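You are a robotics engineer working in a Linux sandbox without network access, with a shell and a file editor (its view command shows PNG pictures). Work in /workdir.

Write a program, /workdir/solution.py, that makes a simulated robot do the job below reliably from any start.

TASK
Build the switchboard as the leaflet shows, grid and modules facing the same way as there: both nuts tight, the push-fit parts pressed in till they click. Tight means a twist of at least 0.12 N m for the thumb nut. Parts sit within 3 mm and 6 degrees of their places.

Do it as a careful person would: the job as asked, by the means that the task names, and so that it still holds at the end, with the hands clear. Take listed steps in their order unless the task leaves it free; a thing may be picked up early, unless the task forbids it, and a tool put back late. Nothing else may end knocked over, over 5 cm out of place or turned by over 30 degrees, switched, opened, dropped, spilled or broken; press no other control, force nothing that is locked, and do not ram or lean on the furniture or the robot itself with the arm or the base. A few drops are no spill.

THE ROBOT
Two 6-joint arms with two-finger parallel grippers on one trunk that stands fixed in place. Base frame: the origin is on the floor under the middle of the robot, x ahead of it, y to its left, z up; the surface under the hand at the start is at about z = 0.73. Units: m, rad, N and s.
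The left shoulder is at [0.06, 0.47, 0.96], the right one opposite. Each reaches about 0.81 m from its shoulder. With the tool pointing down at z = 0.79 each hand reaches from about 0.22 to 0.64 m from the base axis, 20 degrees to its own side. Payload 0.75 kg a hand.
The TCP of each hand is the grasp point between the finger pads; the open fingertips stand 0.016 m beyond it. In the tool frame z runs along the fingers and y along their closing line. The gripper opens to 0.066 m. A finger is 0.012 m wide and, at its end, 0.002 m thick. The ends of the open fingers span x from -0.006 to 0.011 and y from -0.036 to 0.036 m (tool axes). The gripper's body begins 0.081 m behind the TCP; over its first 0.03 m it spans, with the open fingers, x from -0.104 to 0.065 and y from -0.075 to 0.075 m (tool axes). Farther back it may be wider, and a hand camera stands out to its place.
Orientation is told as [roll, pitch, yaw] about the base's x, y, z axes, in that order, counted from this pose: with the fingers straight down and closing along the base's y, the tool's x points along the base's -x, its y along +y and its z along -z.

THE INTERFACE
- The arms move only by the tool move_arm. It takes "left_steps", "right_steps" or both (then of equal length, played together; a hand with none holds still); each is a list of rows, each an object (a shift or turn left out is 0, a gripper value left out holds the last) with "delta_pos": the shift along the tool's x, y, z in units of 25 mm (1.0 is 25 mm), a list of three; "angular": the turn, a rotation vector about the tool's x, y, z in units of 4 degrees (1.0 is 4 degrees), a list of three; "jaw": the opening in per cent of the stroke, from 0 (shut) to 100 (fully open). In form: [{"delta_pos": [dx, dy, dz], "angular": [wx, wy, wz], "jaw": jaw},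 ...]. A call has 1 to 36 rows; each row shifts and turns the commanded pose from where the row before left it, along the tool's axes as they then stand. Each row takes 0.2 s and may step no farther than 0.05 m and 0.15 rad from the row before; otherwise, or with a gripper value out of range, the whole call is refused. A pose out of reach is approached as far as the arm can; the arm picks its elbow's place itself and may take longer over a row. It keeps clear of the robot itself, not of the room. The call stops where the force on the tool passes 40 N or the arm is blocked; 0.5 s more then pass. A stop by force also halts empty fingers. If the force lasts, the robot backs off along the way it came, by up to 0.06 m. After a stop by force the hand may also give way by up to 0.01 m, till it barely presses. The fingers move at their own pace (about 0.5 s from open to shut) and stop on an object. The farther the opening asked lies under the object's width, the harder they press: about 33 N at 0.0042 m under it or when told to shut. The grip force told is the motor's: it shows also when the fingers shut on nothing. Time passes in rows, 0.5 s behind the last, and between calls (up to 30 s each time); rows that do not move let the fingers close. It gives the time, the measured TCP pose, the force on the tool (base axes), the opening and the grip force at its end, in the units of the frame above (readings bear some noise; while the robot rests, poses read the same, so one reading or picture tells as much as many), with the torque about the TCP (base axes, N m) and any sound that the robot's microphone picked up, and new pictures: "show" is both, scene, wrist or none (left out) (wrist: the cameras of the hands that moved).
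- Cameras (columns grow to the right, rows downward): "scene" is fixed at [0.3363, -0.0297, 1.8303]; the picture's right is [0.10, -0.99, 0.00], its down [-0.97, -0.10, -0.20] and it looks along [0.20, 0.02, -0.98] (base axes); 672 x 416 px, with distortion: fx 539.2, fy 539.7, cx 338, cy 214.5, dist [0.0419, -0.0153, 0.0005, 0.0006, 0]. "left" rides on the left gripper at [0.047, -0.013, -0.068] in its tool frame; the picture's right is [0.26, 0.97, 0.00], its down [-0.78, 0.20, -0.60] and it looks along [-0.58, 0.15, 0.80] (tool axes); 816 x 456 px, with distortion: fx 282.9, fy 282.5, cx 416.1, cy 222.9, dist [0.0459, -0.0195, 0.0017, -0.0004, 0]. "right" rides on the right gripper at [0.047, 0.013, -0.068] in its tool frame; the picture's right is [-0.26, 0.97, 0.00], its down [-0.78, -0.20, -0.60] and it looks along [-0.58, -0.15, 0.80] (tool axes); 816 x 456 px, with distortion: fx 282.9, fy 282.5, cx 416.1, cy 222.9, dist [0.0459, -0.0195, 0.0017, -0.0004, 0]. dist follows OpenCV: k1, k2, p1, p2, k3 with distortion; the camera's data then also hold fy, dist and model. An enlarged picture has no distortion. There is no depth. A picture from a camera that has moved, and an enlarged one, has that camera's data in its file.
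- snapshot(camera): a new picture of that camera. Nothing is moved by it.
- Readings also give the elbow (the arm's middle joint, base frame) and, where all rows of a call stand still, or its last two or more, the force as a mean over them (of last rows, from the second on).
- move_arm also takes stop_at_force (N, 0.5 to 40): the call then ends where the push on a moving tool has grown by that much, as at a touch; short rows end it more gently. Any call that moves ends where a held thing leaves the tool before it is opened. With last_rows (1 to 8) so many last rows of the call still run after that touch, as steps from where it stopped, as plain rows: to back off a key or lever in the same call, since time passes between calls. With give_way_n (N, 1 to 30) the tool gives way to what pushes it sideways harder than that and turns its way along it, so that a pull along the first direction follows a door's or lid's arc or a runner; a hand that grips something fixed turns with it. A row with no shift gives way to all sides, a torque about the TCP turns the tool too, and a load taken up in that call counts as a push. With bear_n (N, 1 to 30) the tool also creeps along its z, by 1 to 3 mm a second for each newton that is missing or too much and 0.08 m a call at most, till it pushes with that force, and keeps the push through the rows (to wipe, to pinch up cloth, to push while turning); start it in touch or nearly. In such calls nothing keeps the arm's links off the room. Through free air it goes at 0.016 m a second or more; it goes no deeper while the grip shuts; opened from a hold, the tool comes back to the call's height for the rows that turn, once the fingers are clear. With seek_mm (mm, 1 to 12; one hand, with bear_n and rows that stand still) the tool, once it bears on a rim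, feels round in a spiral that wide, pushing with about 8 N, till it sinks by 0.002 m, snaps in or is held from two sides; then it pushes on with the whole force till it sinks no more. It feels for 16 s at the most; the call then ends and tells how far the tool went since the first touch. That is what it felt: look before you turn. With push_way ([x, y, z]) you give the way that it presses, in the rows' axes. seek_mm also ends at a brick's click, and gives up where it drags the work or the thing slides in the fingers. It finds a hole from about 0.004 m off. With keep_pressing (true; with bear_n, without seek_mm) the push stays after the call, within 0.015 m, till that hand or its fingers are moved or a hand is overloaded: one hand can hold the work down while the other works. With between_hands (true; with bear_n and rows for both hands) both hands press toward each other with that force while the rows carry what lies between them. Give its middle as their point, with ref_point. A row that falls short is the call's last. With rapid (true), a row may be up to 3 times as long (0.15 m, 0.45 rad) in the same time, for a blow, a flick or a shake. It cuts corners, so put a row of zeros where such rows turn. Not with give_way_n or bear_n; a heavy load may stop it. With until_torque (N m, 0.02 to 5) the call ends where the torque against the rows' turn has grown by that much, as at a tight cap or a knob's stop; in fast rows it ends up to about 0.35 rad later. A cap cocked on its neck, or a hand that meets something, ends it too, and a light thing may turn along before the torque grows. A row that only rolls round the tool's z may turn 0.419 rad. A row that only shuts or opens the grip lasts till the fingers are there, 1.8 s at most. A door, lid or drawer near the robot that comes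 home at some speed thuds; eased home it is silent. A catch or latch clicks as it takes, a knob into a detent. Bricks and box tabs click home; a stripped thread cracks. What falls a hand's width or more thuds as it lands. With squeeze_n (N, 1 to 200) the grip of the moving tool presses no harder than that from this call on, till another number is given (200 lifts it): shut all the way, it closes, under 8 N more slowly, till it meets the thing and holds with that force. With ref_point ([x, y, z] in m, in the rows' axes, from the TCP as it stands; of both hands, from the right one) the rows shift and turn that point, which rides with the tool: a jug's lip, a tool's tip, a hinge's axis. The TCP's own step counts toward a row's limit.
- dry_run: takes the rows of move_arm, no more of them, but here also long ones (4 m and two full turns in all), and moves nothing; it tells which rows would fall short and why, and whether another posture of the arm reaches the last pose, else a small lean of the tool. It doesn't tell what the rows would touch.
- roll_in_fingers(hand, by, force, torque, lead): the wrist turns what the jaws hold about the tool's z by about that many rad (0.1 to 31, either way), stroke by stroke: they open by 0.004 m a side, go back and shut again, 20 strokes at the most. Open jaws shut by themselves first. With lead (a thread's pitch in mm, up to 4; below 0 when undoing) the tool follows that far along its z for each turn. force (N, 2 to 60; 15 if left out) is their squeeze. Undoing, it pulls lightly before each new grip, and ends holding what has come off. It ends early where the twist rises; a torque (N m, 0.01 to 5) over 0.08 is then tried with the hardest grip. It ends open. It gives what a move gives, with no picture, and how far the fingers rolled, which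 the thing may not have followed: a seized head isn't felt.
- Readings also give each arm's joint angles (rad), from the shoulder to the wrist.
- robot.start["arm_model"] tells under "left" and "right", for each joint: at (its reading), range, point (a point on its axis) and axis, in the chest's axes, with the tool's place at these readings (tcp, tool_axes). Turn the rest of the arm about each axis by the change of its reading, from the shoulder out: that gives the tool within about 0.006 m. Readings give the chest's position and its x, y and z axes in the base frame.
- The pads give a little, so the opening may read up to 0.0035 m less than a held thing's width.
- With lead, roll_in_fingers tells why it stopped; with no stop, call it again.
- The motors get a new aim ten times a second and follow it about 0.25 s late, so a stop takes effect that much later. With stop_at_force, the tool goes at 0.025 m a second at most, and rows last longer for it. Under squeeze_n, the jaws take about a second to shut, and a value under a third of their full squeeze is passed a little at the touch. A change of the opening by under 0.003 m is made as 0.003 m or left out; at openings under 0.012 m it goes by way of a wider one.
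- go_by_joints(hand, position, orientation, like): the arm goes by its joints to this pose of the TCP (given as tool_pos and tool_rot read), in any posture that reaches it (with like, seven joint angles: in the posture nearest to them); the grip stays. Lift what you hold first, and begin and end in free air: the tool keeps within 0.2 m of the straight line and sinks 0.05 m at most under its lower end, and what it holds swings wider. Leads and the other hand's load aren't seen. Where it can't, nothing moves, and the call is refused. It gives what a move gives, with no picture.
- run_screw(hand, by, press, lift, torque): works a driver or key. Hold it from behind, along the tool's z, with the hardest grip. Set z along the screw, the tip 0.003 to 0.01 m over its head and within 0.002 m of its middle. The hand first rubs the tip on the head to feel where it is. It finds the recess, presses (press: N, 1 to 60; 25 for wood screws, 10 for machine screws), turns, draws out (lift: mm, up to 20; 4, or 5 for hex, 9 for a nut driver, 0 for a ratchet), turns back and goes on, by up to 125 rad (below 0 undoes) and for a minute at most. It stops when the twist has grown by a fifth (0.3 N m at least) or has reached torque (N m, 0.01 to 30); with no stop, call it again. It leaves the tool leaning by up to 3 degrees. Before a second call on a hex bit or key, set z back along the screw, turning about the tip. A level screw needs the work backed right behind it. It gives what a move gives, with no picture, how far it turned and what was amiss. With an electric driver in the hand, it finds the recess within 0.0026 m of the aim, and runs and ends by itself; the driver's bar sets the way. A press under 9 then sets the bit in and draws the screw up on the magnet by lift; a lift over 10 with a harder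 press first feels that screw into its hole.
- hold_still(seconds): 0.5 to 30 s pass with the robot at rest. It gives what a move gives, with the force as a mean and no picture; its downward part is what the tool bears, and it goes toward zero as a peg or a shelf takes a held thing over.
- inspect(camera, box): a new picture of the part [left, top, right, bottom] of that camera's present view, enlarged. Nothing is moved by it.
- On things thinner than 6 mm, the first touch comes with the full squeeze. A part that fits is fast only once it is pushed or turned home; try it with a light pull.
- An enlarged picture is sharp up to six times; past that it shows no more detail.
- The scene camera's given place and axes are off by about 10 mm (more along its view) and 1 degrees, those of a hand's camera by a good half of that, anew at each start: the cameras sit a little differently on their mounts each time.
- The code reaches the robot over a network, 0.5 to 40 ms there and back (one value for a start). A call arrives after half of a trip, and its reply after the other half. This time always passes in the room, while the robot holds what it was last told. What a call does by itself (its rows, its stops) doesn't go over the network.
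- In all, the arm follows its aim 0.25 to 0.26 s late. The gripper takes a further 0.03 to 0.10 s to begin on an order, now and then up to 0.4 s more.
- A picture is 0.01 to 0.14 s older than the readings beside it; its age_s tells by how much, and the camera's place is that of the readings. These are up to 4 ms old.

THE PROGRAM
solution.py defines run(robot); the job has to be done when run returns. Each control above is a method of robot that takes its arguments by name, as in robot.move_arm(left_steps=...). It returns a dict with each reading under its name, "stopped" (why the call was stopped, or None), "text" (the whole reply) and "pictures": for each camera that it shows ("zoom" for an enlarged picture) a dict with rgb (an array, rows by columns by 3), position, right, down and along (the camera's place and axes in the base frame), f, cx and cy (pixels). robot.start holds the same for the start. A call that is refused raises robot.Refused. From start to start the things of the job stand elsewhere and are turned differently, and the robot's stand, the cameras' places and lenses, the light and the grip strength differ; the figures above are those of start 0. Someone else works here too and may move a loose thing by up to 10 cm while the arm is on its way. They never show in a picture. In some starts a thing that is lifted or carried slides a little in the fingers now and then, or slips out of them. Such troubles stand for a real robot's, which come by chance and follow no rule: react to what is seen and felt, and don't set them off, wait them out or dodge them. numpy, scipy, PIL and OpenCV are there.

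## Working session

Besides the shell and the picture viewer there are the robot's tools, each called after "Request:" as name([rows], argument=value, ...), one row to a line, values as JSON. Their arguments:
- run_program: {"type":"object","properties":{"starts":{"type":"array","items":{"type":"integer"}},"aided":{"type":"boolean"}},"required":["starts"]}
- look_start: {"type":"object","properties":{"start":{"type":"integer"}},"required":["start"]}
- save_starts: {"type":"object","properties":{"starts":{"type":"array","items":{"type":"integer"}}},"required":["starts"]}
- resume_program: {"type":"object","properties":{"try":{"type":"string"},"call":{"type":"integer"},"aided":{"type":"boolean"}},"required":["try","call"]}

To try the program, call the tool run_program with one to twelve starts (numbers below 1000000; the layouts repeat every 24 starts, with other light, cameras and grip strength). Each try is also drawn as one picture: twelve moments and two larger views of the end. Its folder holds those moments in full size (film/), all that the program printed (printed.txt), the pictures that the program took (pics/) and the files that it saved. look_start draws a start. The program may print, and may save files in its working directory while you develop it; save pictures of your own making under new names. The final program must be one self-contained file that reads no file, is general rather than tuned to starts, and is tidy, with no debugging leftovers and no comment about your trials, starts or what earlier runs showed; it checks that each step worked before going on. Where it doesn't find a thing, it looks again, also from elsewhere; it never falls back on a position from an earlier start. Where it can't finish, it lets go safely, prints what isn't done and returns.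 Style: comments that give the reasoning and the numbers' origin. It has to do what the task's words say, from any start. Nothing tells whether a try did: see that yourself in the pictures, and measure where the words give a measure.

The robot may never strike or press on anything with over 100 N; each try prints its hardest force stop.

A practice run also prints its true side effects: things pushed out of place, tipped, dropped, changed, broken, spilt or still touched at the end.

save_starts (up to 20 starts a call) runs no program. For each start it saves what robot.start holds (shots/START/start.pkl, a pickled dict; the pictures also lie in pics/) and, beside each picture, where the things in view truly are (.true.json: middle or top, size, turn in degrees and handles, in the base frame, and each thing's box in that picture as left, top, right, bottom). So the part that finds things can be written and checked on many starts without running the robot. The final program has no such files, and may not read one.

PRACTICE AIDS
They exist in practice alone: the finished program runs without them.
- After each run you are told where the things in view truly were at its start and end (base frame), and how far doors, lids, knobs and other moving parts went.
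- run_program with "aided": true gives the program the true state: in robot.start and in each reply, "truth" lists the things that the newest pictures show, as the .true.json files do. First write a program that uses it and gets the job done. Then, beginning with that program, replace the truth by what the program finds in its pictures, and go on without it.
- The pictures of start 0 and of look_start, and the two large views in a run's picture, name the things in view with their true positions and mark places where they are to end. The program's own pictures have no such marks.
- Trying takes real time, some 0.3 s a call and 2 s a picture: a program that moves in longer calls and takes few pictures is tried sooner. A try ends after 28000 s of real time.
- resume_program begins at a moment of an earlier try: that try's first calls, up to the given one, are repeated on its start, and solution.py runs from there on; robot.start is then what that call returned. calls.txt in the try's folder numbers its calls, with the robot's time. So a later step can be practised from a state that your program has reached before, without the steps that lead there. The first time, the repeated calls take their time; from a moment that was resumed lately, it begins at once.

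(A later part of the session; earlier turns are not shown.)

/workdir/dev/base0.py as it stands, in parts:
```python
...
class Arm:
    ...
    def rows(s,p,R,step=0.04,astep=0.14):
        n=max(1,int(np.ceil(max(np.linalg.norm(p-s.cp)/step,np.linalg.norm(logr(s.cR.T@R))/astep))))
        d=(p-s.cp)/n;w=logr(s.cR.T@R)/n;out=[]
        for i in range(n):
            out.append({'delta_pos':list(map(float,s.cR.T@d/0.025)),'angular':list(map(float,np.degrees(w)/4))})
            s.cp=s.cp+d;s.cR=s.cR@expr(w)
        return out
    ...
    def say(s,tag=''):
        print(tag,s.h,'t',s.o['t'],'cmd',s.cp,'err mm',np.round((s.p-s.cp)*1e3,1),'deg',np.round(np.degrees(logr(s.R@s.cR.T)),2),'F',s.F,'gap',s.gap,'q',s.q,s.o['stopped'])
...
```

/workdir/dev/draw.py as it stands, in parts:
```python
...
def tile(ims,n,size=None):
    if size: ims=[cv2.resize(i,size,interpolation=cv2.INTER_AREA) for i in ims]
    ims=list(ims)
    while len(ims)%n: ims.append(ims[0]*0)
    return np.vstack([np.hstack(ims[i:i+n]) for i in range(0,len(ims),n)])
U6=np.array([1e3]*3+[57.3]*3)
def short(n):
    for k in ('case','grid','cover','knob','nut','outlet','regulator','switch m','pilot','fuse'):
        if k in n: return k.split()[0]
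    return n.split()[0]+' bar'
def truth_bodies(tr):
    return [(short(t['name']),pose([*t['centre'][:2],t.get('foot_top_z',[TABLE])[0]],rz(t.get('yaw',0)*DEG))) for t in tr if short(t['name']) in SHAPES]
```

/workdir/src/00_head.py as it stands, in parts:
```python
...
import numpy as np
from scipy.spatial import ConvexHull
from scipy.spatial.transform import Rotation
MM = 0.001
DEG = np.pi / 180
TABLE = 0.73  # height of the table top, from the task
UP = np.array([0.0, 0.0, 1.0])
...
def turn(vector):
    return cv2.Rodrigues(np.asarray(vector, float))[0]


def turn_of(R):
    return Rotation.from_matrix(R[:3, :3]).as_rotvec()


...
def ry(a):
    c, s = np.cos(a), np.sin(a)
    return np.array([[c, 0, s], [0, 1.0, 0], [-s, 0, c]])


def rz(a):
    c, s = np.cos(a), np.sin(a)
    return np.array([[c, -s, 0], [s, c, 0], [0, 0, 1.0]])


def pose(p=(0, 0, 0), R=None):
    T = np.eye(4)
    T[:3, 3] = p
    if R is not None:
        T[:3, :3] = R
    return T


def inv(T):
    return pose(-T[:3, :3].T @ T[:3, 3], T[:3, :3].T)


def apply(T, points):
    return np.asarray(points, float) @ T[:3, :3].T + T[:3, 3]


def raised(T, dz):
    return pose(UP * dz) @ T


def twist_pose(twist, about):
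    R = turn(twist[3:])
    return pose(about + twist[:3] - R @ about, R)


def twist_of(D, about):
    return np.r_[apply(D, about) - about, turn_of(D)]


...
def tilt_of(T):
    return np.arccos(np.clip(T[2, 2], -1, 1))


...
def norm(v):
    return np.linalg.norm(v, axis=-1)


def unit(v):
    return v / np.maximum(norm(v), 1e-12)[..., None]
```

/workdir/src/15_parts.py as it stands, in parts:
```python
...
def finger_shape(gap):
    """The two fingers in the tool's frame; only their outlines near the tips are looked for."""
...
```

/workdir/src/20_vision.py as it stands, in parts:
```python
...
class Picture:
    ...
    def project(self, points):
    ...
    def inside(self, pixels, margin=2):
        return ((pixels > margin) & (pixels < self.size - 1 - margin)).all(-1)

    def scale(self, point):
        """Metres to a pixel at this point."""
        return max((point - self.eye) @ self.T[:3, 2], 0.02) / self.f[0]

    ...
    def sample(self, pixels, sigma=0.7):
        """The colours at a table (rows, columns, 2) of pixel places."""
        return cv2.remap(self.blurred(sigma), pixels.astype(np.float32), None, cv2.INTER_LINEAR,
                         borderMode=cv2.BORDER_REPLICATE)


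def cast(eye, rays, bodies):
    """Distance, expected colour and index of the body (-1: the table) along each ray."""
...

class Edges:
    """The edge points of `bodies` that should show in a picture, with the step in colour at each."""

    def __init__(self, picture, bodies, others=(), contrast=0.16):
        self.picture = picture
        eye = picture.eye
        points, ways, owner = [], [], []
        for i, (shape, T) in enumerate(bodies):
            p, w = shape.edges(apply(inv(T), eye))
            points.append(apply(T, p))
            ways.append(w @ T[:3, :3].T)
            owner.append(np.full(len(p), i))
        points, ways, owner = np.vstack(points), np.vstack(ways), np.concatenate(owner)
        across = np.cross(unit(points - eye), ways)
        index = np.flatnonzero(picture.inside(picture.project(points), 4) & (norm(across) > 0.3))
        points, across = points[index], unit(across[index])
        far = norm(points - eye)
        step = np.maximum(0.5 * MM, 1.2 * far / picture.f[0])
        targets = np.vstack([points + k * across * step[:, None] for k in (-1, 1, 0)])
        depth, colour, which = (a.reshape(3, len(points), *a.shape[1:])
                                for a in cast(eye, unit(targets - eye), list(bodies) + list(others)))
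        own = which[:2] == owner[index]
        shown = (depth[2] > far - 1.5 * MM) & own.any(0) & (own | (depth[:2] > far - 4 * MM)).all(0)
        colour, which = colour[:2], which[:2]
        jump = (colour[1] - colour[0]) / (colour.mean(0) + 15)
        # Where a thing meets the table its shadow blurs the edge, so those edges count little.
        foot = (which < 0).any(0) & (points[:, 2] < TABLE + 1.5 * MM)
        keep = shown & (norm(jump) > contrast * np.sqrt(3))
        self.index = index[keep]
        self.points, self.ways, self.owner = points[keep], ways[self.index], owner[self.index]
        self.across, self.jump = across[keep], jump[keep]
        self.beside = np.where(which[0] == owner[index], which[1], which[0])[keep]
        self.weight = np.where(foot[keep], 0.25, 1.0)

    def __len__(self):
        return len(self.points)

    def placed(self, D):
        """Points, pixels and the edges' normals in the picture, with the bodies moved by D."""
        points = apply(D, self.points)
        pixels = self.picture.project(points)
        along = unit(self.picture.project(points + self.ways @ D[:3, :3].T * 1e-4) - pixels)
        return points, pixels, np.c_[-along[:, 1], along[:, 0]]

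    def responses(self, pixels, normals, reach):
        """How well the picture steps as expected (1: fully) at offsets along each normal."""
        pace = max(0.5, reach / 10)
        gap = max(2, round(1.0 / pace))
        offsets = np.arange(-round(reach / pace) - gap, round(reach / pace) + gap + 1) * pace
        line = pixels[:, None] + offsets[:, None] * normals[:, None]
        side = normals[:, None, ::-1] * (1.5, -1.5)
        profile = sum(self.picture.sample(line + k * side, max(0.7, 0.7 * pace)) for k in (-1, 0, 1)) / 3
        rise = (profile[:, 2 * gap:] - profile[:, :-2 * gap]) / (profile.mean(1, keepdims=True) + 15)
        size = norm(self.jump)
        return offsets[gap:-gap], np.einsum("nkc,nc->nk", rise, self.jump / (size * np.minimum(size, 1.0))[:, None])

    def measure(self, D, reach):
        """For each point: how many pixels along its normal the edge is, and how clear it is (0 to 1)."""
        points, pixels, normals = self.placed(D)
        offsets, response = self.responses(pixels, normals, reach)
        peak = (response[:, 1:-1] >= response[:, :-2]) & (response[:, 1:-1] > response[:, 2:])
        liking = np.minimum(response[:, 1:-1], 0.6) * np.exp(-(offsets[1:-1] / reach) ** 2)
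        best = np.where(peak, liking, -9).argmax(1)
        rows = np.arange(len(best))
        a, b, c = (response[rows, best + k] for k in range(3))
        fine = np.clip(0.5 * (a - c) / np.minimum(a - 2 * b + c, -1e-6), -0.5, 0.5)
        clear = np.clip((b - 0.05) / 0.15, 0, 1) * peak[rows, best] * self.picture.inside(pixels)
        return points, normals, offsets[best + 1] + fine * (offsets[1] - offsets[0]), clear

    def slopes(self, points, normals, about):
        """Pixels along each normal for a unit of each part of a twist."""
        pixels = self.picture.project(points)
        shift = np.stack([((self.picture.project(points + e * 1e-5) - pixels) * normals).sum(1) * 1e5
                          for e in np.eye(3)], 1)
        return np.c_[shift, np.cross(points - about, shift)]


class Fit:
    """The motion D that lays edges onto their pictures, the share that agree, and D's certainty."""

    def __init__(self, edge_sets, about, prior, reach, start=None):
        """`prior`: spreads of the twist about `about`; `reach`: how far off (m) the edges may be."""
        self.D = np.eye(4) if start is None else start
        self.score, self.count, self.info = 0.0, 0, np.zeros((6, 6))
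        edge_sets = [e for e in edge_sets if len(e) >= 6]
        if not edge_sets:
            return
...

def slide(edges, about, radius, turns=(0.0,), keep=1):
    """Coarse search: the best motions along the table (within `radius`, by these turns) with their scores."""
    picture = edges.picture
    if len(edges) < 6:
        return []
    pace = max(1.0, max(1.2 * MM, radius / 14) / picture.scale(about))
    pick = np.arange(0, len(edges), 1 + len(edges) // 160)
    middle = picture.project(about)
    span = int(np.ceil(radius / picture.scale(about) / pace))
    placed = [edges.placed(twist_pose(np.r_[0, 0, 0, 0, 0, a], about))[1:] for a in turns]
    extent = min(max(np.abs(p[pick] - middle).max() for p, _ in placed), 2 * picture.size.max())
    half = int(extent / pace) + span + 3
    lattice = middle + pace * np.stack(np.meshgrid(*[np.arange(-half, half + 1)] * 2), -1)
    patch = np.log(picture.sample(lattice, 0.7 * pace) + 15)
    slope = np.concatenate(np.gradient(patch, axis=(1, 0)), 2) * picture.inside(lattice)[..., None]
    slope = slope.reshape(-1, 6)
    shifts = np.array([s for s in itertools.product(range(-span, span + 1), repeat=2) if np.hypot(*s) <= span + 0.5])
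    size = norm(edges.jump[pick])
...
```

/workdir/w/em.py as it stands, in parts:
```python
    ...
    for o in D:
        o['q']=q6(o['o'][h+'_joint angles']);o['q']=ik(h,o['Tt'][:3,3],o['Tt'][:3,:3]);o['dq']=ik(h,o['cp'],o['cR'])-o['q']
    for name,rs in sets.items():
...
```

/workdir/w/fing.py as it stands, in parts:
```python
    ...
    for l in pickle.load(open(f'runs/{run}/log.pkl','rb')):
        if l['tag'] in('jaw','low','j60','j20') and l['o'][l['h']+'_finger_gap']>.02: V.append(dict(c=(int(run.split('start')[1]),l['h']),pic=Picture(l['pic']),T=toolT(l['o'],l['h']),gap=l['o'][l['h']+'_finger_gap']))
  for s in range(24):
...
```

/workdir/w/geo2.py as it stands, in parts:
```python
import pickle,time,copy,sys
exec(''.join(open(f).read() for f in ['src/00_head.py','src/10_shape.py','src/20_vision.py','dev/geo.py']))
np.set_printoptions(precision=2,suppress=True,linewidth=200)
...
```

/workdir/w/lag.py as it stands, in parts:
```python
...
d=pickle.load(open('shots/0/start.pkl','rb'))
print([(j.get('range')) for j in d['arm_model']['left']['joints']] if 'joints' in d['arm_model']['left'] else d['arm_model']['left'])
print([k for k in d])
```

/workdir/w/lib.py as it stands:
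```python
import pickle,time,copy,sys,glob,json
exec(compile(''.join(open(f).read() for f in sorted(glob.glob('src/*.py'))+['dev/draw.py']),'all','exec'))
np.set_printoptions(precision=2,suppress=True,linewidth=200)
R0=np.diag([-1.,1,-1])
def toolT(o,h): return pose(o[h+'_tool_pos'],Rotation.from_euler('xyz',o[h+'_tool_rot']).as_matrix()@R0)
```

View /workdir/w/a.png

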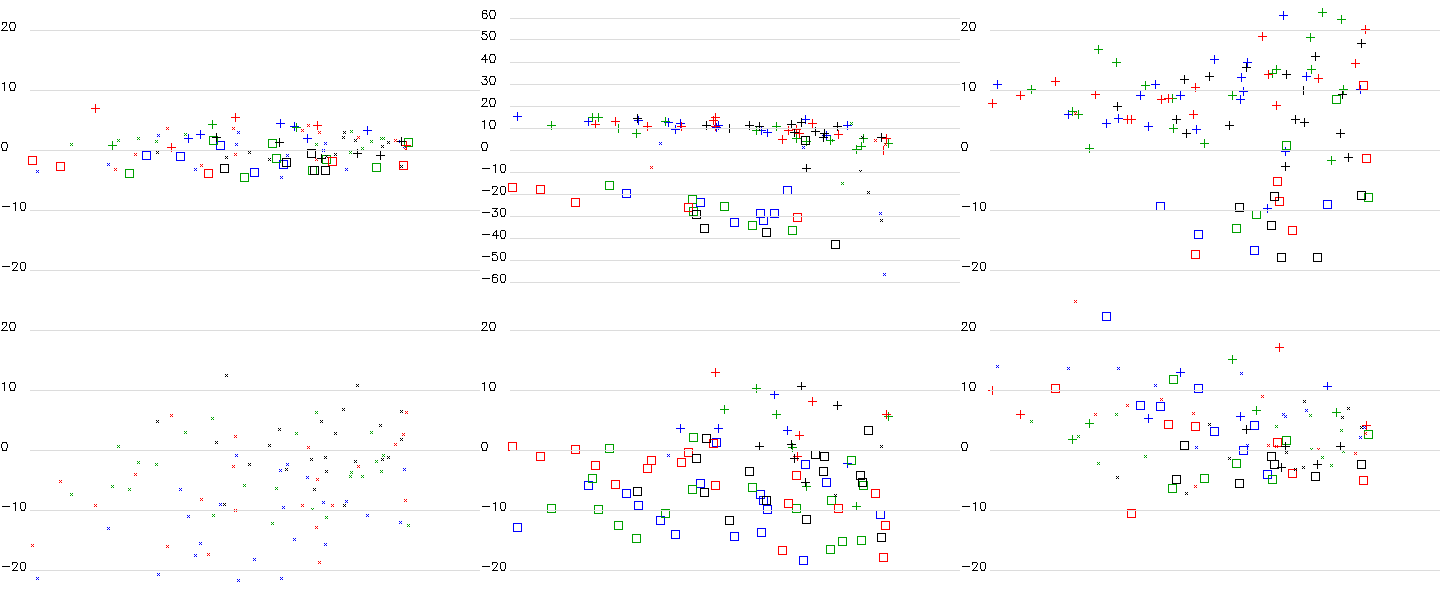

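```bash
cd /workdir && cp -r src w/src_old && python - <<'EOF'
s=open('src/20_vision.py').read()
a=s.index('class Edges:');b=s.index('def slide(')
new='''class Edges:
    """The edge points of a body that should show in a picture, with the step in colour at each."""

    def __init__(self, picture, shape, T, others=()):
        self.picture, self.about = picture, apply(T, shape.middle)
        eye = picture.eye
        points, ways = shape.edges(apply(inv(T), eye))
        points, ways = apply(T, points), ways @ T[:3, :3].T
        across = np.cross(unit(points - eye), ways)
        seen = picture.inside(picture.project(points), 4) & (norm(across) > 0.3)
        points, ways, across = points[seen], ways[seen], unit(across[seen])
        far = norm(points - eye)
        step = np.maximum(0.5 * MM, 1.2 * far / picture.f[0])
        targets = np.vstack([points + k * across * step[:, None] for k in (-1, 1, 0)])
        depth, colour, which = (a.reshape(3, len(points), *a.shape[1:])
                                for a in cast(eye, unit(targets - eye), [(shape, T), *others]))
        own = which[:2] == 0
        shown = (depth[2] > far - 1.5 * MM) & own.any(0) & (own | (depth[:2] > far - 4 * MM)).all(0)
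        jump = (colour[1] - colour[0]) / (colour[:2].mean(0) + 15)
        keep = shown & (norm(jump) > 0.28)
        self.points, self.ways, self.jump = points[keep], ways[keep], jump[keep]
        # Where a thing meets the table its shadow blurs the edge, so those edges count little.
        foot = (which[:2] < 0).any(0) & (points[:, 2] < TABLE + 1.5 * MM)
        self.weight = np.where(foot[keep], 0.25, 1.0)

    def __len__(self):
        return len(self.points)

    def placed(self, twist):
        """Points, pixels and the edges' normals in the picture, with the body moved by a twist."""
        D = twist_pose(twist, self.about)
        points = apply(D, self.points)
        pixels, ahead = self.picture.project(np.stack([points, points + self.ways @ D[:3, :3].T * 1e-4]))
        along = unit(ahead - pixels)
        return points, pixels, np.c_[-along[:, 1], along[:, 0]]

    def slopes(self, points, pixels, normals):
        """Pixels along each normal for a unit of each part of a twist."""
        shift = ((self.picture.project(points + np.eye(3)[:, None] * 1e-5) - pixels) * normals).sum(2).T * 1e5
        return np.c_[shift, np.cross(points - self.about, shift)]

    def measure(self, twist, reach):
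        """For each point: its slopes, how many pixels off the edge is, and how clear it is (0 to 1)."""
        points, pixels, normals = self.placed(twist)
        pace = max(0.5, reach / 10)
        offsets = np.arange(-round(reach / pace) - 2, round(reach / pace) + 3) * pace
        line = pixels[:, None] + offsets[:, None] * normals[:, None]
        side = normals[:, None, ::-1] * (1.5, -1.5)
        profile = sum(self.picture.sample(line + k * side, max(0.7, 0.7 * pace)) for k in (-1, 0, 1)) / 3
        rise = (profile[:, 4:] - profile[:, :-4]) / (profile.mean(1, keepdims=True) + 15)
        size = norm(self.jump)
        # A response of 1 is the whole step in colour that is expected there.
        response = np.einsum("nkc,nc->nk", rise, self.jump / (size * np.minimum(size, 1.0))[:, None])
        offsets = offsets[3:-3]
        peak = (response[:, 1:-1] >= response[:, :-2]) & (response[:, 1:-1] > response[:, 2:])
        liking = np.minimum(response[:, 1:-1], 0.6) * np.exp(-(offsets / reach) ** 2)
        best = np.where(peak, liking, -9).argmax(1)
        rows = np.arange(len(best))
        a, b, c = (response[rows, best + k] for k in range(3))
        fine = np.clip(0.5 * (a - c) / np.minimum(a - 2 * b + c, -1e-6), -0.5, 0.5)
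        clear = np.clip((b - 0.05) / 0.15, 0, 1) * peak[rows, best] * self.picture.inside(pixels)
        return self.slopes(points, pixels, normals), offsets[best] + fine * pace, clear


class Fit:
    """A twist for each set of edges that lays it onto its picture, and the share of it that agrees."""

    def __init__(self, sets, spread):
        """`spread` is the joint covariance of the twists before looking."""
        reaches = []
        for i, edges in enumerate(sets):
            J = edges.slopes(*edges.placed(np.zeros(6)))
            own = spread[6 * i:6 * i + 6, 6 * i:6 * i + 6]
            reaches.append(np.clip(2.5 * np.sqrt(((J @ own) * J).sum(1).mean()), 3.0, 40.0))
        twists, last = np.zeros((len(sets), 6)), 0
        while last < 2:
            last += max(reaches) <= 3.0
            found = []
            for edges, twist, reach in zip(sets, twists, reaches):
                J, off, clear = edges.measure(twist, reach)
                # Edges are found to 0.4 pixels, and the shapes are true to 0.12 mm.
                noise = np.maximum(np.hypot(0.4, 0.12 * MM * norm(J[:, :3])), reach / 8)
                found.append((J / noise[:, None], (off + J @ twist) / noise, clear * edges.weight))
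            for width in 6, 4, 3, 2, 2:
                infos, pulls, self.scores = [], [], []
                for edges, twist, (J, off, clear) in zip(sets, twists, found):
                    miss = off - J @ twist
                    # Neighbouring points err together: about six count as one measurement.
                    weight = clear / (1 + (miss / width) ** 2) ** 2 / 6
                    info, pull = J.T @ (J * weight[:, None]), J.T @ (weight * off)
                    # Shading shifts all edges of a body alike, by about a fifth of a pixel.
                    floor = np.r_[[0.2 * edges.picture.scale(edges.about)] * 3, [0.05 * DEG] * 3] ** 2
                    soften = np.linalg.inv(np.eye(6) + info * floor)
                    infos.append(soften @ info)
                    pulls.append(soften @ pull)
                    self.scores.append(clear @ np.exp(-0.5 * (miss / 2.5) ** 2) / edges.weight.sum())
                info = block_diag(*infos)
                solved = np.linalg.solve(np.eye(len(info)) + info @ spread, np.c_[np.concatenate(pulls), info])
                self.pull, self.gain = solved[:, 0], solved[:, 1:]
                twists = (spread @ self.pull).reshape(-1, 6)
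            reaches = [max(0.6 * reach, 3.0) for reach in reaches]
        self.motions = [twist_pose(twist, edges.about) for twist, edges in zip(twists, sets)]


'''
s=s[:a]+new+s[b:]
s=s.replace("def slide(edges, about, radius,","def slide(edges, radius,").replace("    picture = edges.picture\n    if len(edges) < 6","    picture, about = edges.picture, edges.about\n    if len(edges) < 6")
s=s.replace("edges.placed(twist_pose(np.r_[0, 0, 0, 0, 0, a], about))[1:]","edges.placed(np.r_[0, 0, 0, 0, 0, a])[1:]")
s=s.rstrip()+'''


def settle(picture, shape, T, spreads, others=()):
    """Fits one body from a rough pose, once for each spread: its score and its pose."""
    score = 0.0
    for spread in spreads:
        edges = Edges(picture, shape, T, others)
        if len(edges) < 10:
            return 0.0, T
        fit = Fit([edges], np.diag(spread ** 2))
        score, T = fit.scores[0], fit.motions[0] @ T
    return score, T


'''
open('src/20_vision.py','w').write(s)
s=open('src/00_head.py').read()
s=s.replace("from scipy.spatial import ConvexHull","from scipy.linalg import block_diag\nfrom scipy.spatial import ConvexHull")
s=s.rstrip()+'''


def spread_of(mm, degrees):
    """A twist's standard deviations, each given for all three axes or axis by axis."""
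    return np.r_[np.ones(3) * mm * MM, np.ones(3) * degrees * DEG]


'''
open('src/00_head.py','w').write(s)
EOF
cat > src/30_chart.py <<'EOF'
# --------------------------------------------------------------------------------------
# The chart: one Kalman filter over the parts' poses and the errors of arms and cameras.
# Every picture improves all of them, so the motors' readings come to give the true pose.
# --------------------------------------------------------------------------------------

AGREES = 0.5  # a body in its true pose has 0.7 to 0.9 of its edges agree, one elsewhere under 0.35


class Frame:
    """An uncertain pose that rides on a parent (None: the table); errors are in its own axes."""

    def __init__(self, chart, parent, T, spread, shape=None):
        self.chart, self.shape = chart, shape
        self.slot = slice(len(chart.P), len(chart.P) + 6)
        chart.frames.append(self)
        chart.P = np.pad(chart.P, (0, 6))
        self.put(parent, T, spread)

    def put(self, parent, T, spread):
        """Forgets what was known of the frame and sets it at T."""
        self.parent = parent
        self.local = T if parent is None else inv(parent.T) @ T
        self.chart.P[self.slot] = self.chart.P[:, self.slot] = 0
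        self.doubt(spread)

    def doubt(self, spread):
        self.chart.P[self.slot, self.slot] += np.diag(spread ** 2)

    @property
    def T(self):
        return self.local if self.parent is None else self.parent.T @ self.local

    @property
    def p(self):
        return self.T[:3, 3]

    @property
    def body(self):
        return self.shape, self.T

    def own_slopes(self, about):
        T = self.T
        R = T[:3, :3]
        return np.block([[R, np.cross(R.T, about - T[:3, 3]).T], [np.zeros((3, 3)), R]])

    def slopes(self, about):
        """The frame's twist about a point for a unit of each error in the chart."""
        A = np.zeros((6, len(self.chart.P))) if self.parent is None else self.parent.slopes(about)
        A[:, self.slot] = self.own_slopes(about)
        return A

    def correct(self, change):
        self.local = self.local @ pose(change[:3], turn(change[3:]))


class Chart:
    def __init__(self):
        self.frames, self.P = [], np.zeros((0, 0))

    def learn(self, picture, camera, frames, hiding=()):
        """Corrects the chart by those frames that agree with the picture; gives each one's score."""
        picture.T = camera.T
        bodies = {frame: frame.body for frame in frames}
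        sets = {frame: Edges(picture, *bodies[frame], [bodies[f] for f in frames if f is not frame] + list(hiding))
                for frame in frames}
        sets = {frame: edges for frame, edges in sets.items() if edges.weight.sum() >= 16}
        scores = {}
        while sets:
            A = np.vstack([frame.slopes(edges.about) - camera.slopes(edges.about) for frame, edges in sets.items()])
            PA = self.P @ A.T
            fit = Fit(list(sets.values()), A @ PA)
            scores.update(zip(sets, fit.scores))
            if min(fit.scores) > AGREES:
                change = PA @ fit.pull
                for frame in self.frames:
                    frame.correct(change[frame.slot])
                self.P -= PA @ fit.gain @ PA.T
                self.P = (self.P + self.P.T) / 2
                picture.T = camera.T
                break
            sets = {frame: edges for frame, edges in sets.items() if scores[frame] > AGREES}
        return scores


EOF
cat > src/40_arm.py <<'EOF'
# --------------------------------------------------------------------------------------
# The arms. Lengths and joint ranges are those of robot.start["arm_model"].
# --------------------------------------------------------------------------------------

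UPPER_ARM, ELBOW_BEND, FOREARM, HAND = np.hypot(0.05955, 0.3), np.arctan2(0.05955, 0.3), 0.3, 0.1997
# Kept off the joints' stops, and off the straight elbow and wrist where a joint loses its say.
LOWEST, HIGHEST = np.array([[-1.6, -0.8, 0.5, -1.5, 0.25, -2.95], [1.6, 1.18, 2.7, 1.5, 2.1, 2.95]])
STROKE = 0.066
DOWN = np.diag([-1.0, 1, -1])
TIP = np.array([3.8, 0, 16]) * MM  # midway between the fingertips, in the tool's frame


class Joints(Frame):
    """The tool as seen from the shoulder; its six errors are the zero points of the joints."""

    def __init__(self, chart, stand, sign):
        self.sign, self.zeros, self.angles, self.rest = sign, np.zeros(6), np.zeros(6), np.eye(4)
        super().__init__(chart, stand, np.eye(4), np.array([0.012, 0.012, 0.015, 0.04, 0.05, 0.03]))

    def forward(self, q):
        """The tool's pose, and each joint's axis with a point on it."""
        upper = rz(self.sign * q[0]) @ ry(q[1])
        fore = upper @ ry(q[2]) @ rz(self.sign * q[3])
        R = fore @ ry(q[4]) @ rz(self.sign * q[5])
        elbow = UPPER_ARM * (upper @ ry(ELBOW_BEND))[:, 2]
        wrist = elbow + FOREARM * fore[:, 2]
        axes = [self.sign * UP, upper[:, 1], upper[:, 1], self.sign * fore[:, 2], fore[:, 1], self.sign * R[:, 2]]
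        return pose(wrist + HAND * R[:, 2], R), np.array(axes), np.array([0 * UP, 0 * UP, elbow, wrist, wrist, wrist])

    def backward(self, T):
        """The angles for a pose, elbow up; beyond reach the elbow comes out straight."""
        x, y, z = wrist = T[:3, 3] - HAND * T[:3, 2]
        bend = np.arccos(np.clip((wrist @ wrist - UPPER_ARM ** 2 - FOREARM ** 2) / (2 * UPPER_ARM * FOREARM), -1, 1))
        rise = np.arctan2(np.hypot(x, y), z) - np.arctan2(FOREARM * np.sin(bend), UPPER_ARM + FOREARM * np.cos(bend))
        M = (rz(np.arctan2(y, x)) @ ry(rise + bend)).T @ T[:3, :3]
        return np.array([self.sign * np.arctan2(y, x), rise - ELBOW_BEND, bend + ELBOW_BEND,
                         self.sign * np.arctan2(M[1, 2], M[0, 2]), tilt_of(M), self.sign * np.arctan2(M[2, 1], -M[2, 0])])

    def read(self, angles, T):
        # The angles are rounded more coarsely than the pose; `rest` makes up the difference.
        self.angles, self.rest = angles, inv(self.forward(angles)[0]) @ T
        self.correct(np.zeros(6))

    def own_slopes(self, about):
        _, axes, points = self.forward(self.angles + self.zeros)
        stand = self.parent.T
        axes = axes @ stand[:3, :3].T
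        return np.c_[np.cross(axes, about - apply(stand, points)), axes].T

    def correct(self, change):
        self.zeros = self.zeros + change
        self.local = self.forward(self.angles + self.zeros)[0] @ self.rest


class Arm:
    """Moves the tool to true poses, allowing for what the chart knows and for the joints' friction."""

    def __init__(self, robot, chart, side):
        self.robot, self.side, self.sign = robot, side, 1.0 if side == "right" else -1.0
        self.shoulder = pose((0.06, -0.47 * self.sign, 0.96))
        self.stand = Frame(chart, None, self.shoulder, spread_of((7, 4, 4), 0.5))
        self.joints = Joints(chart, self.stand, self.sign)
        self.tool = Frame(chart, self.joints, np.eye(4), np.zeros(6))
        self.take(robot.start)
        mount = inv(self.reading) @ Picture(robot.start["pictures"][side]).T
        self.camera = Frame(chart, self.tool, self.tool.T @ mount, spread_of(4.5, 0.35))
        self.command, self.aim = self.reading, self.angles
        self.way, self.trim = np.zeros(6), np.zeros(6)

    def take(self, reply):
        def value(name):
            return np.array(reply[f"{self.side}_{name}"], float)
        self.reply = reply
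        self.reading = pose(value("tool_pos"), Rotation.from_euler("xyz", value("tool_rot")).as_matrix() @ DOWN)
        self.force, self.gap = value("force"), float(value("finger_gap"))
        # The third of the seven angles belongs to no joint.
        self.joints.read(np.delete(value("joint angles"), 2), inv(self.shoulder) @ self.reading)
        # The encoders count in steps of 1.5 mrad, which leaves this much open at each new pose.
        self.tool.put(self.joints, self.joints.T, spread_of(0.35, 0.08))
        self.tool.shape = finger_shape(round(self.gap, 4))

    @property
    def angles(self):
        return self.angles_for(self.tool.T)

    def angles_for(self, T):
        return self.joints.backward(inv(self.stand.T) @ T)

    def pose_for(self, angles):
        return self.stand.T @ self.joints.forward(angles)[0]

    def margin(self, T):
        """How far (rad) the joints are from their limits in this pose; below 0 it is out of reach."""
        q = self.angles_for(T)
        return min((q - LOWEST).min(), (HIGHEST - q).min())

    def order_for(self, angles):
        """The pose to command so that the joints come to rest at these true angles."""
        self.way = np.clip(self.way + (angles - self.aim) / 0.002, -1, 1)
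        self.aim = angles
        # Friction stops each joint short of its order by about this much (rad); at the shoulder
        # friction and sag grow with the reach. `trim` learns what is left.
        reach = UPPER_ARM * np.sin(angles[1] + ELBOW_BEND) + FOREARM * np.sin(angles[1] + angles[2])
        lag = self.way * (0.002, 0.008 + 0.025 * reach, 0.009, 0.004, 0.005, 0.0025)
        lag[1] += 0.011 - 0.047 * reach
        return self.shoulder @ self.joints.forward(angles - self.joints.zeros + lag + self.trim)[0]

    def rows_to(self, order):
        """Rows from the commanded pose to a new one, within the limits of 0.05 m and 0.15 rad."""
        step = inv(self.command) @ order
        n = int(max(norm(step[:3, 3]) / 0.048, norm(turn_of(step)) / 0.145)) + 1
        each = turn_of(step) / n
        self.command = order
        return [{"delta_pos": (turn(-each * k) @ step[:3, 3] / n / 0.025).tolist(), "angular": (each / (4 * DEG)).tolist()}
                for k in range(n)]

    def send(self, rows, gap=None, **options):
        """Plays rows; False if they were cut short."""
        if gap is not None:
            rows[0] = dict(rows[0], jaw=float(np.clip(100 * gap / STROKE, 0, 100)))
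        for first in range(0, len(rows), 36):
            self.take(self.robot.move_arm(**{f"{self.side}_steps": rows[first:first + 36]}, **options))
            if self.reply["stopped"]:
                return False
        return True

    def follow(self, poses, gap=None, **options):
        return self.send([row for T in poses for row in self.rows_to(self.order_for(self.angles_for(T)))], gap, **options)

    def grip(self, gap, **options):
        return self.send([{}], gap, **options)

    @property
    def goal(self):
        return self.pose_for(self.aim)

    def line(self, T, step=20 * MM, start=None):
        """Poses on the straight way to T, slowing down toward its end."""
        start = self.goal if start is None else start
        twist = twist_of(T @ inv(start), start[:3, 3])
        n = int(1.3 * max(norm(twist[:3]) / step, norm(twist[3:]) / 0.1)) + 1
        return [twist_pose(twist * (1 - (1 - k / n) ** 1.5), start[:3, 3]) @ start for k in range(1, n + 1)]

    def arc(self, start, end, step):
        """Poses between two others by turning the joints evenly, at a steady height of the tips."""
        a, b = self.angles_for(start), self.angles_for(end)
        low, high = apply(start, TIP)[2], apply(end, TIP)[2]
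        n = int(1.3 * max(norm(end[:3, 3] - start[:3, 3]) / step, np.abs(b - a).max() / 0.16)) + 1
        shares = [0.5 * k / n + 0.25 - 0.25 * np.cos(np.pi * k / n) for k in range(1, n + 1)]
        poses = [self.pose_for(a + share * (b - a)) for share in shares]
        return [raised(T, max(0.0, low + share * (high - low) - apply(T, TIP)[2])) for T, share in zip(poses, shares)]

    def picture(self):
        picture = Picture(self.robot.snapshot(camera=self.side)["pictures"][self.side])
        picture.T = self.camera.T
        return picture


EOF
cat > w/t1.py <<'EOF'
exec(open('w/lib.py').read())
class Rb: pass
def calibrate_mount(arm,chart,pic):
    pic.T=arm.camera.T;best=(0,None)
    for d in itertools.product((-.007,0,.007),repeat=3):
        T=arm.tool.T@pose(d)
        r=settle(pic,arm.tool.shape,T,[spread_of(3,.01)])
        if r[0]>best[0]: best=r
    arm.camera.local=inv(best[1])@arm.camera.T
    return best[0]
for s in (0,8):
    L=pickle.load(open(f'runs/009_start{s}/log.pkl','rb'))
    rb=Rb();rb.start=pickle.load(open(f'shots/{s}/start.pkl','rb'))
    ch=Chart();A={h:Arm(rb,ch,h) for h in('left','right')}
    parts=[Frame(ch,None,T,spread_of((1,1,.05),(.05,.05,1)),SHAPES[k]) for k,T in truth_bodies(L[0]['truth'])]
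    first={h:True for h in A}
    for l in L[1:]:
        a=A[l['h']];a.take(l['o']);pic=Picture(l['pic']);t0=time.time()
        if l['tag']=='jaw' and a.gap>.02:
            if a.gap>.06: print('mount',calibrate_mount(a,ch,pic))
            print(list(ch.learn(pic,a.camera,[a.tool]).values()),a.camera.local[:3,3]*1e3,time.time()-t0)
        if l['tag'] in('down','direct'):
            T0=a.tool.T
            sc=ch.learn(pic,a.camera,parts,[a.tool.body])
            print(l['h'][0],twist_of(a.tool.T@inv(T0),a.tool.p)*U6,' '.join('%d'%(v*100) for v in sc.values()),'%.2fs'%(time.time()-t0))
EOF
OMP_NUM_THREADS=1 python w/t1.py | awk 'NR<20 || (NR>28&&NR<42) || (NR>56 && NR<70) || (NR>84 && NR<100)'
```

```text
mount 0.8939217129906629
[np.float64(0.9821490667469306)] [ 51.1  -11.02 -65.76] 0.5135655403137207
[np.float64(0.9967256999175007)] [ 51.11 -10.99 -65.7 ] 0.00951385498046875
[np.float64(0.9888494014890362)] [ 51.08 -10.91 -65.71] 0.008524417877197266
l [ 1.92  3.39  1.29 -1.2   0.2   1.45] 61 81 92 91 83 93 96 68 0.22s
l [ 0.06  1.03 -1.83  0.19  0.24 -0.02] 65 66 86 83 70 88 69 89 87 0.15s
l [-0.27 -0.18  0.05 -0.09  0.11  0.05] 72 84 92 87 77 90 89 58 74 97 90 86 0.18s
l [ 0.48  0.17 -0.11  0.05 -0.02 -0.02] 71 85 78 74 89 88 73 91 91 67 91 94 89 0.18s
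l [-0.26  0.49 -0.02  0.07  0.07 -0.02] 88 87 87 89 95 93 0.10s
l [ 0.26  1.05  1.47  0.09 -0.11 -0.16] 70 87 85 78 83 92 90 88 91 94 87 0.18s
l [-0.02  0.65  0.39  0.11 -0.02  0.03] 66 84 91 79 82 88 92 88 94 95 87 85 0.16s
l [-0.24 -0.38 -0.55 -0.01  0.08 -0.02] 67 78 82 76 78 82 66 84 67 90 87 88 0.12s
l [-0.4  -0.2  -0.16 -0.07  0.07  0.03] 70 78 84 72 71 89 88 83 76 92 92 92 92 0.20s
l [-0.07 -0.11 -0.58  0.06  0.02 -0.04] 75 80 88 85 91 76 91 82 0.14s
l [ 0.16 -0.28 -0.13  0.06 -0.02 -0.02] 70 86 87 81 92 64 92 84 96 90 0.13s
l [-0.11 -0.19 -0.41 -0.02  0.09  0.07] 76 81 72 68 74 66 90 86 83 75 86 89 92 88 0.20s
l [-0.26  0.59  0.03  0.04  0.06  0.05] 74 91 88 87 84 93 94 94 0.10s
l [-0.34  0.16 -0.43  0.05  0.04  0.21] 70 88 67 68 80 82 94 94 90 93 83 0.12s
l [-0.12  0.52  0.02  0.01  0.02  0.  ] 71 76 72 69 86 87 85 88 92 95 94 0.14s
mount 0.9441200210227583
[np.float64(0.9900611441472013)] [ 40.9    7.61 -60.04] 0.4897639751434326
[np.float64(0.9892873326094688)] [ 40.91   7.54 -60.01] 0.009874582290649414
[np.float64(0.9865310103984254)] [ 40.88   7.47 -60.02] 0.01080632209777832
r [-0.94  3.13  1.2   1.26 -0.88  1.14] 69 92 45 83 93 94 89 0.30s
r [-0.13  0.63  0.43  0.07  0.07  0.18] 83 86 77 78 83 85 89 79 72 93 84 83 96 94 88 50 0.28s
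r [ 0.31 -0.26 -1.05 -0.09  0.03 -0.03] 71 78 71 88 80 74 98 82 0.18s
r [ 0.65 -0.35 -0.78 -0.14 -0.1  -0.05] 84 59 81 87 79 0.08s
r [ 0.41 -0.13  0.29 -0.06  0.06 -0.03] 77 87 79 94 94 95 0.14s
r [-0.32 -0.04  0.2  -0.06 -0.04  0.  ] 83 83 76 65 81 86 69 70 95 80 94 95 89 0.16s
r [-0.57  0.25  0.24 -0.03  0.02  0.05] 78 85 90 83 88 97 95 93 0.12s
r [ 0.18 -0.03 -0.29  0.03 -0.01 -0.01] 84 75 72 75 84 82 95 94 85 97 86 0.16s
r [-0.12  0.32  0.12  0.04  0.02  0.09] 76 84 79 97 88 94 94 88 0.12s
mount 0.916372805630502
[np.float64(0.992455814279695)] [ 45.79 -20.08 -65.56] 0.4966459274291992
[np.float64(0.9913479295016054)] [ 45.8  -19.98 -65.52] 0.009360551834106445
[np.float64(0.9898256247210492)] [ 45.81 -19.94 -65.54] 0.009009122848510742
l [-3.45 -5.14  0.84 -0.27 -2.49 -1.63] 71 38 94 85 84 82 91 70 87 0.36s
l [ 0.22 -0.21  0.73  0.09 -0.05  0.04] 72 68 70 81 85 85 78 77 96 94 0.19s
l [-0.23  0.17 -0.28 -0.    0.04 -0.08] 68 88 81 93 87 84 89 87 0.15s
l [-0.34 -0.09  0.15  0.04 -0.    0.01] 75 85 85 86 79 80 90 87 79 90 71 0.16s
l [-0.43 -0.08  0.34 -0.12  0.07 -0.22] 67 82 87 82 81 0.11s
l [ 0.15 -0.22  0.14  0.01  0.06  0.03] 70 79 77 71 66 75 89 75 87 92 92 88 0.17s
l [-0.24 -0.46  0.21 -0.09  0.08 -0.01] 71 75 78 82 74 0.07s
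l [-0.61 -0.62  0.11 -0.12  0.13  0.11] 55 84 70 86 74 59 75 93 79 76 85 93 93 94 76 0.17s
l [-0.43 -0.12 -0.32 -0.08 -0.02  0.  ] 74 81 86 71 85 66 74 87 86 78 92 94 80 0.16s
mount 0.8002402496592582
[np.float64(0.9855593605066054)] [ 46.72   9.66 -72.59] 0.5309243202209473
[np.float64(0.9784536093058744)] [ 46.7    9.79 -72.46] 0.010051727294921875
[np.float64(0.9833077304280363)] [ 46.68   9.88 -72.45] 0.01006174087524414
r [ 1.37 -6.25 -0.27 -1.14  2.19 -0.59] 66 64 51 81 81 21 75 71 64 72 78 0.49s
r [ 0.21 -0.06 -0.29  0.1   0.11  0.11] 69 68 61 88 81 83 84 90 78 91 79 0.20s
r [-0.22  0.08 -0.48  0.17  0.18  0.26] 70 68 72 58 59 82 84 95 90 86 87 76 92 83 87 0.25s
r [-0.45 -0.02  0.17 -0.09  0.09  0.03] 68 76 51 77 83 86 96 0.14s
r [-0.3  -0.45 -0.17  0.05  0.04  0.06] 70 70 66 51 89 77 86 87 90 83 88 0.15s
r [ 0.85 -0.04 -0.08 -0.05  0.02 -0.03] 78 86 86 89 0.09s
r [ 0.29 -0.06  0.29 -0.11  0.07  0.09] 73 83 86 88 90 0.09s
r [ 0.09 -0.14 -0.16 -0.02  0.03 -0.02] 66 78 74 90 93 91 67 83 0.17s
r [ 0.09  0.15  0.26 -0.07  0.02  0.01] 64 78 84 77 81 0.08s
r [ 0.09 -0.11 -0.58 -0.01  0.06 -0.06] 73 63 69 69 77 96 85 91 72 88 83 91 79 0.17s
r [ 0.02 -0.48  0.1  -0.03  0.01  0.03] 74 77 81 66 95 88 85 90 92 86 0.13s
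```

```bash
cd /workdir && cat > w/t2.py <<'EOF'
src=open('w/t1.py').read().replace("for s in (0,8)","for s in (8,)").replace("print(","(lambda *a:0)(")
exec(src)
ims=[]
def wire(im,pic,T,c,col):
    for a,b in itertools.combinations(range(len(c)),2):
        if (np.abs(c[a]-c[b])>1e-6).sum()==1:
            p=pic.project(apply(T,np.linspace(c[a],c[b],8)));cv2.polylines(im,[np.round(p).astype(np.int32)],False,col,1,cv2.LINE_AA)
for l in L:
    if l['tag']=='side':
        for a in A.values(): a.take(l['o'])
        pic=Picture(l['pic']);pic.T=A['right'].camera.T
        im=np.ascontiguousarray((255*(pic.rgb/255)**.55).astype(np.uint8)[:,:,::-1])
        T=A['left'].tool.T
        for lo,hi,col in [((-30,-52,-111),(35,52,-81),(0,255,0)),((-112,-24,-140),(-55,24,-95),(0,0,255)),((35,-30,-100),(68,6,-66),(255,0,0))]:
            wire(im,pic,T,np.array(list(itertools.product(*zip(lo,hi))))*MM,col)
        for so in A['left'].tool.shape.solids:
            for p in pic.project(apply(T,so.corners)): cv2.circle(im,tuple(np.round(p).astype(int)),2,(0,255,255),-1)
        ims.append(im)
cv2.imwrite('w/a.png',tile(ims,2))
EOF
OMP_NUM_THREADS=1 python w/t2.py
```

```text
(no output)
```

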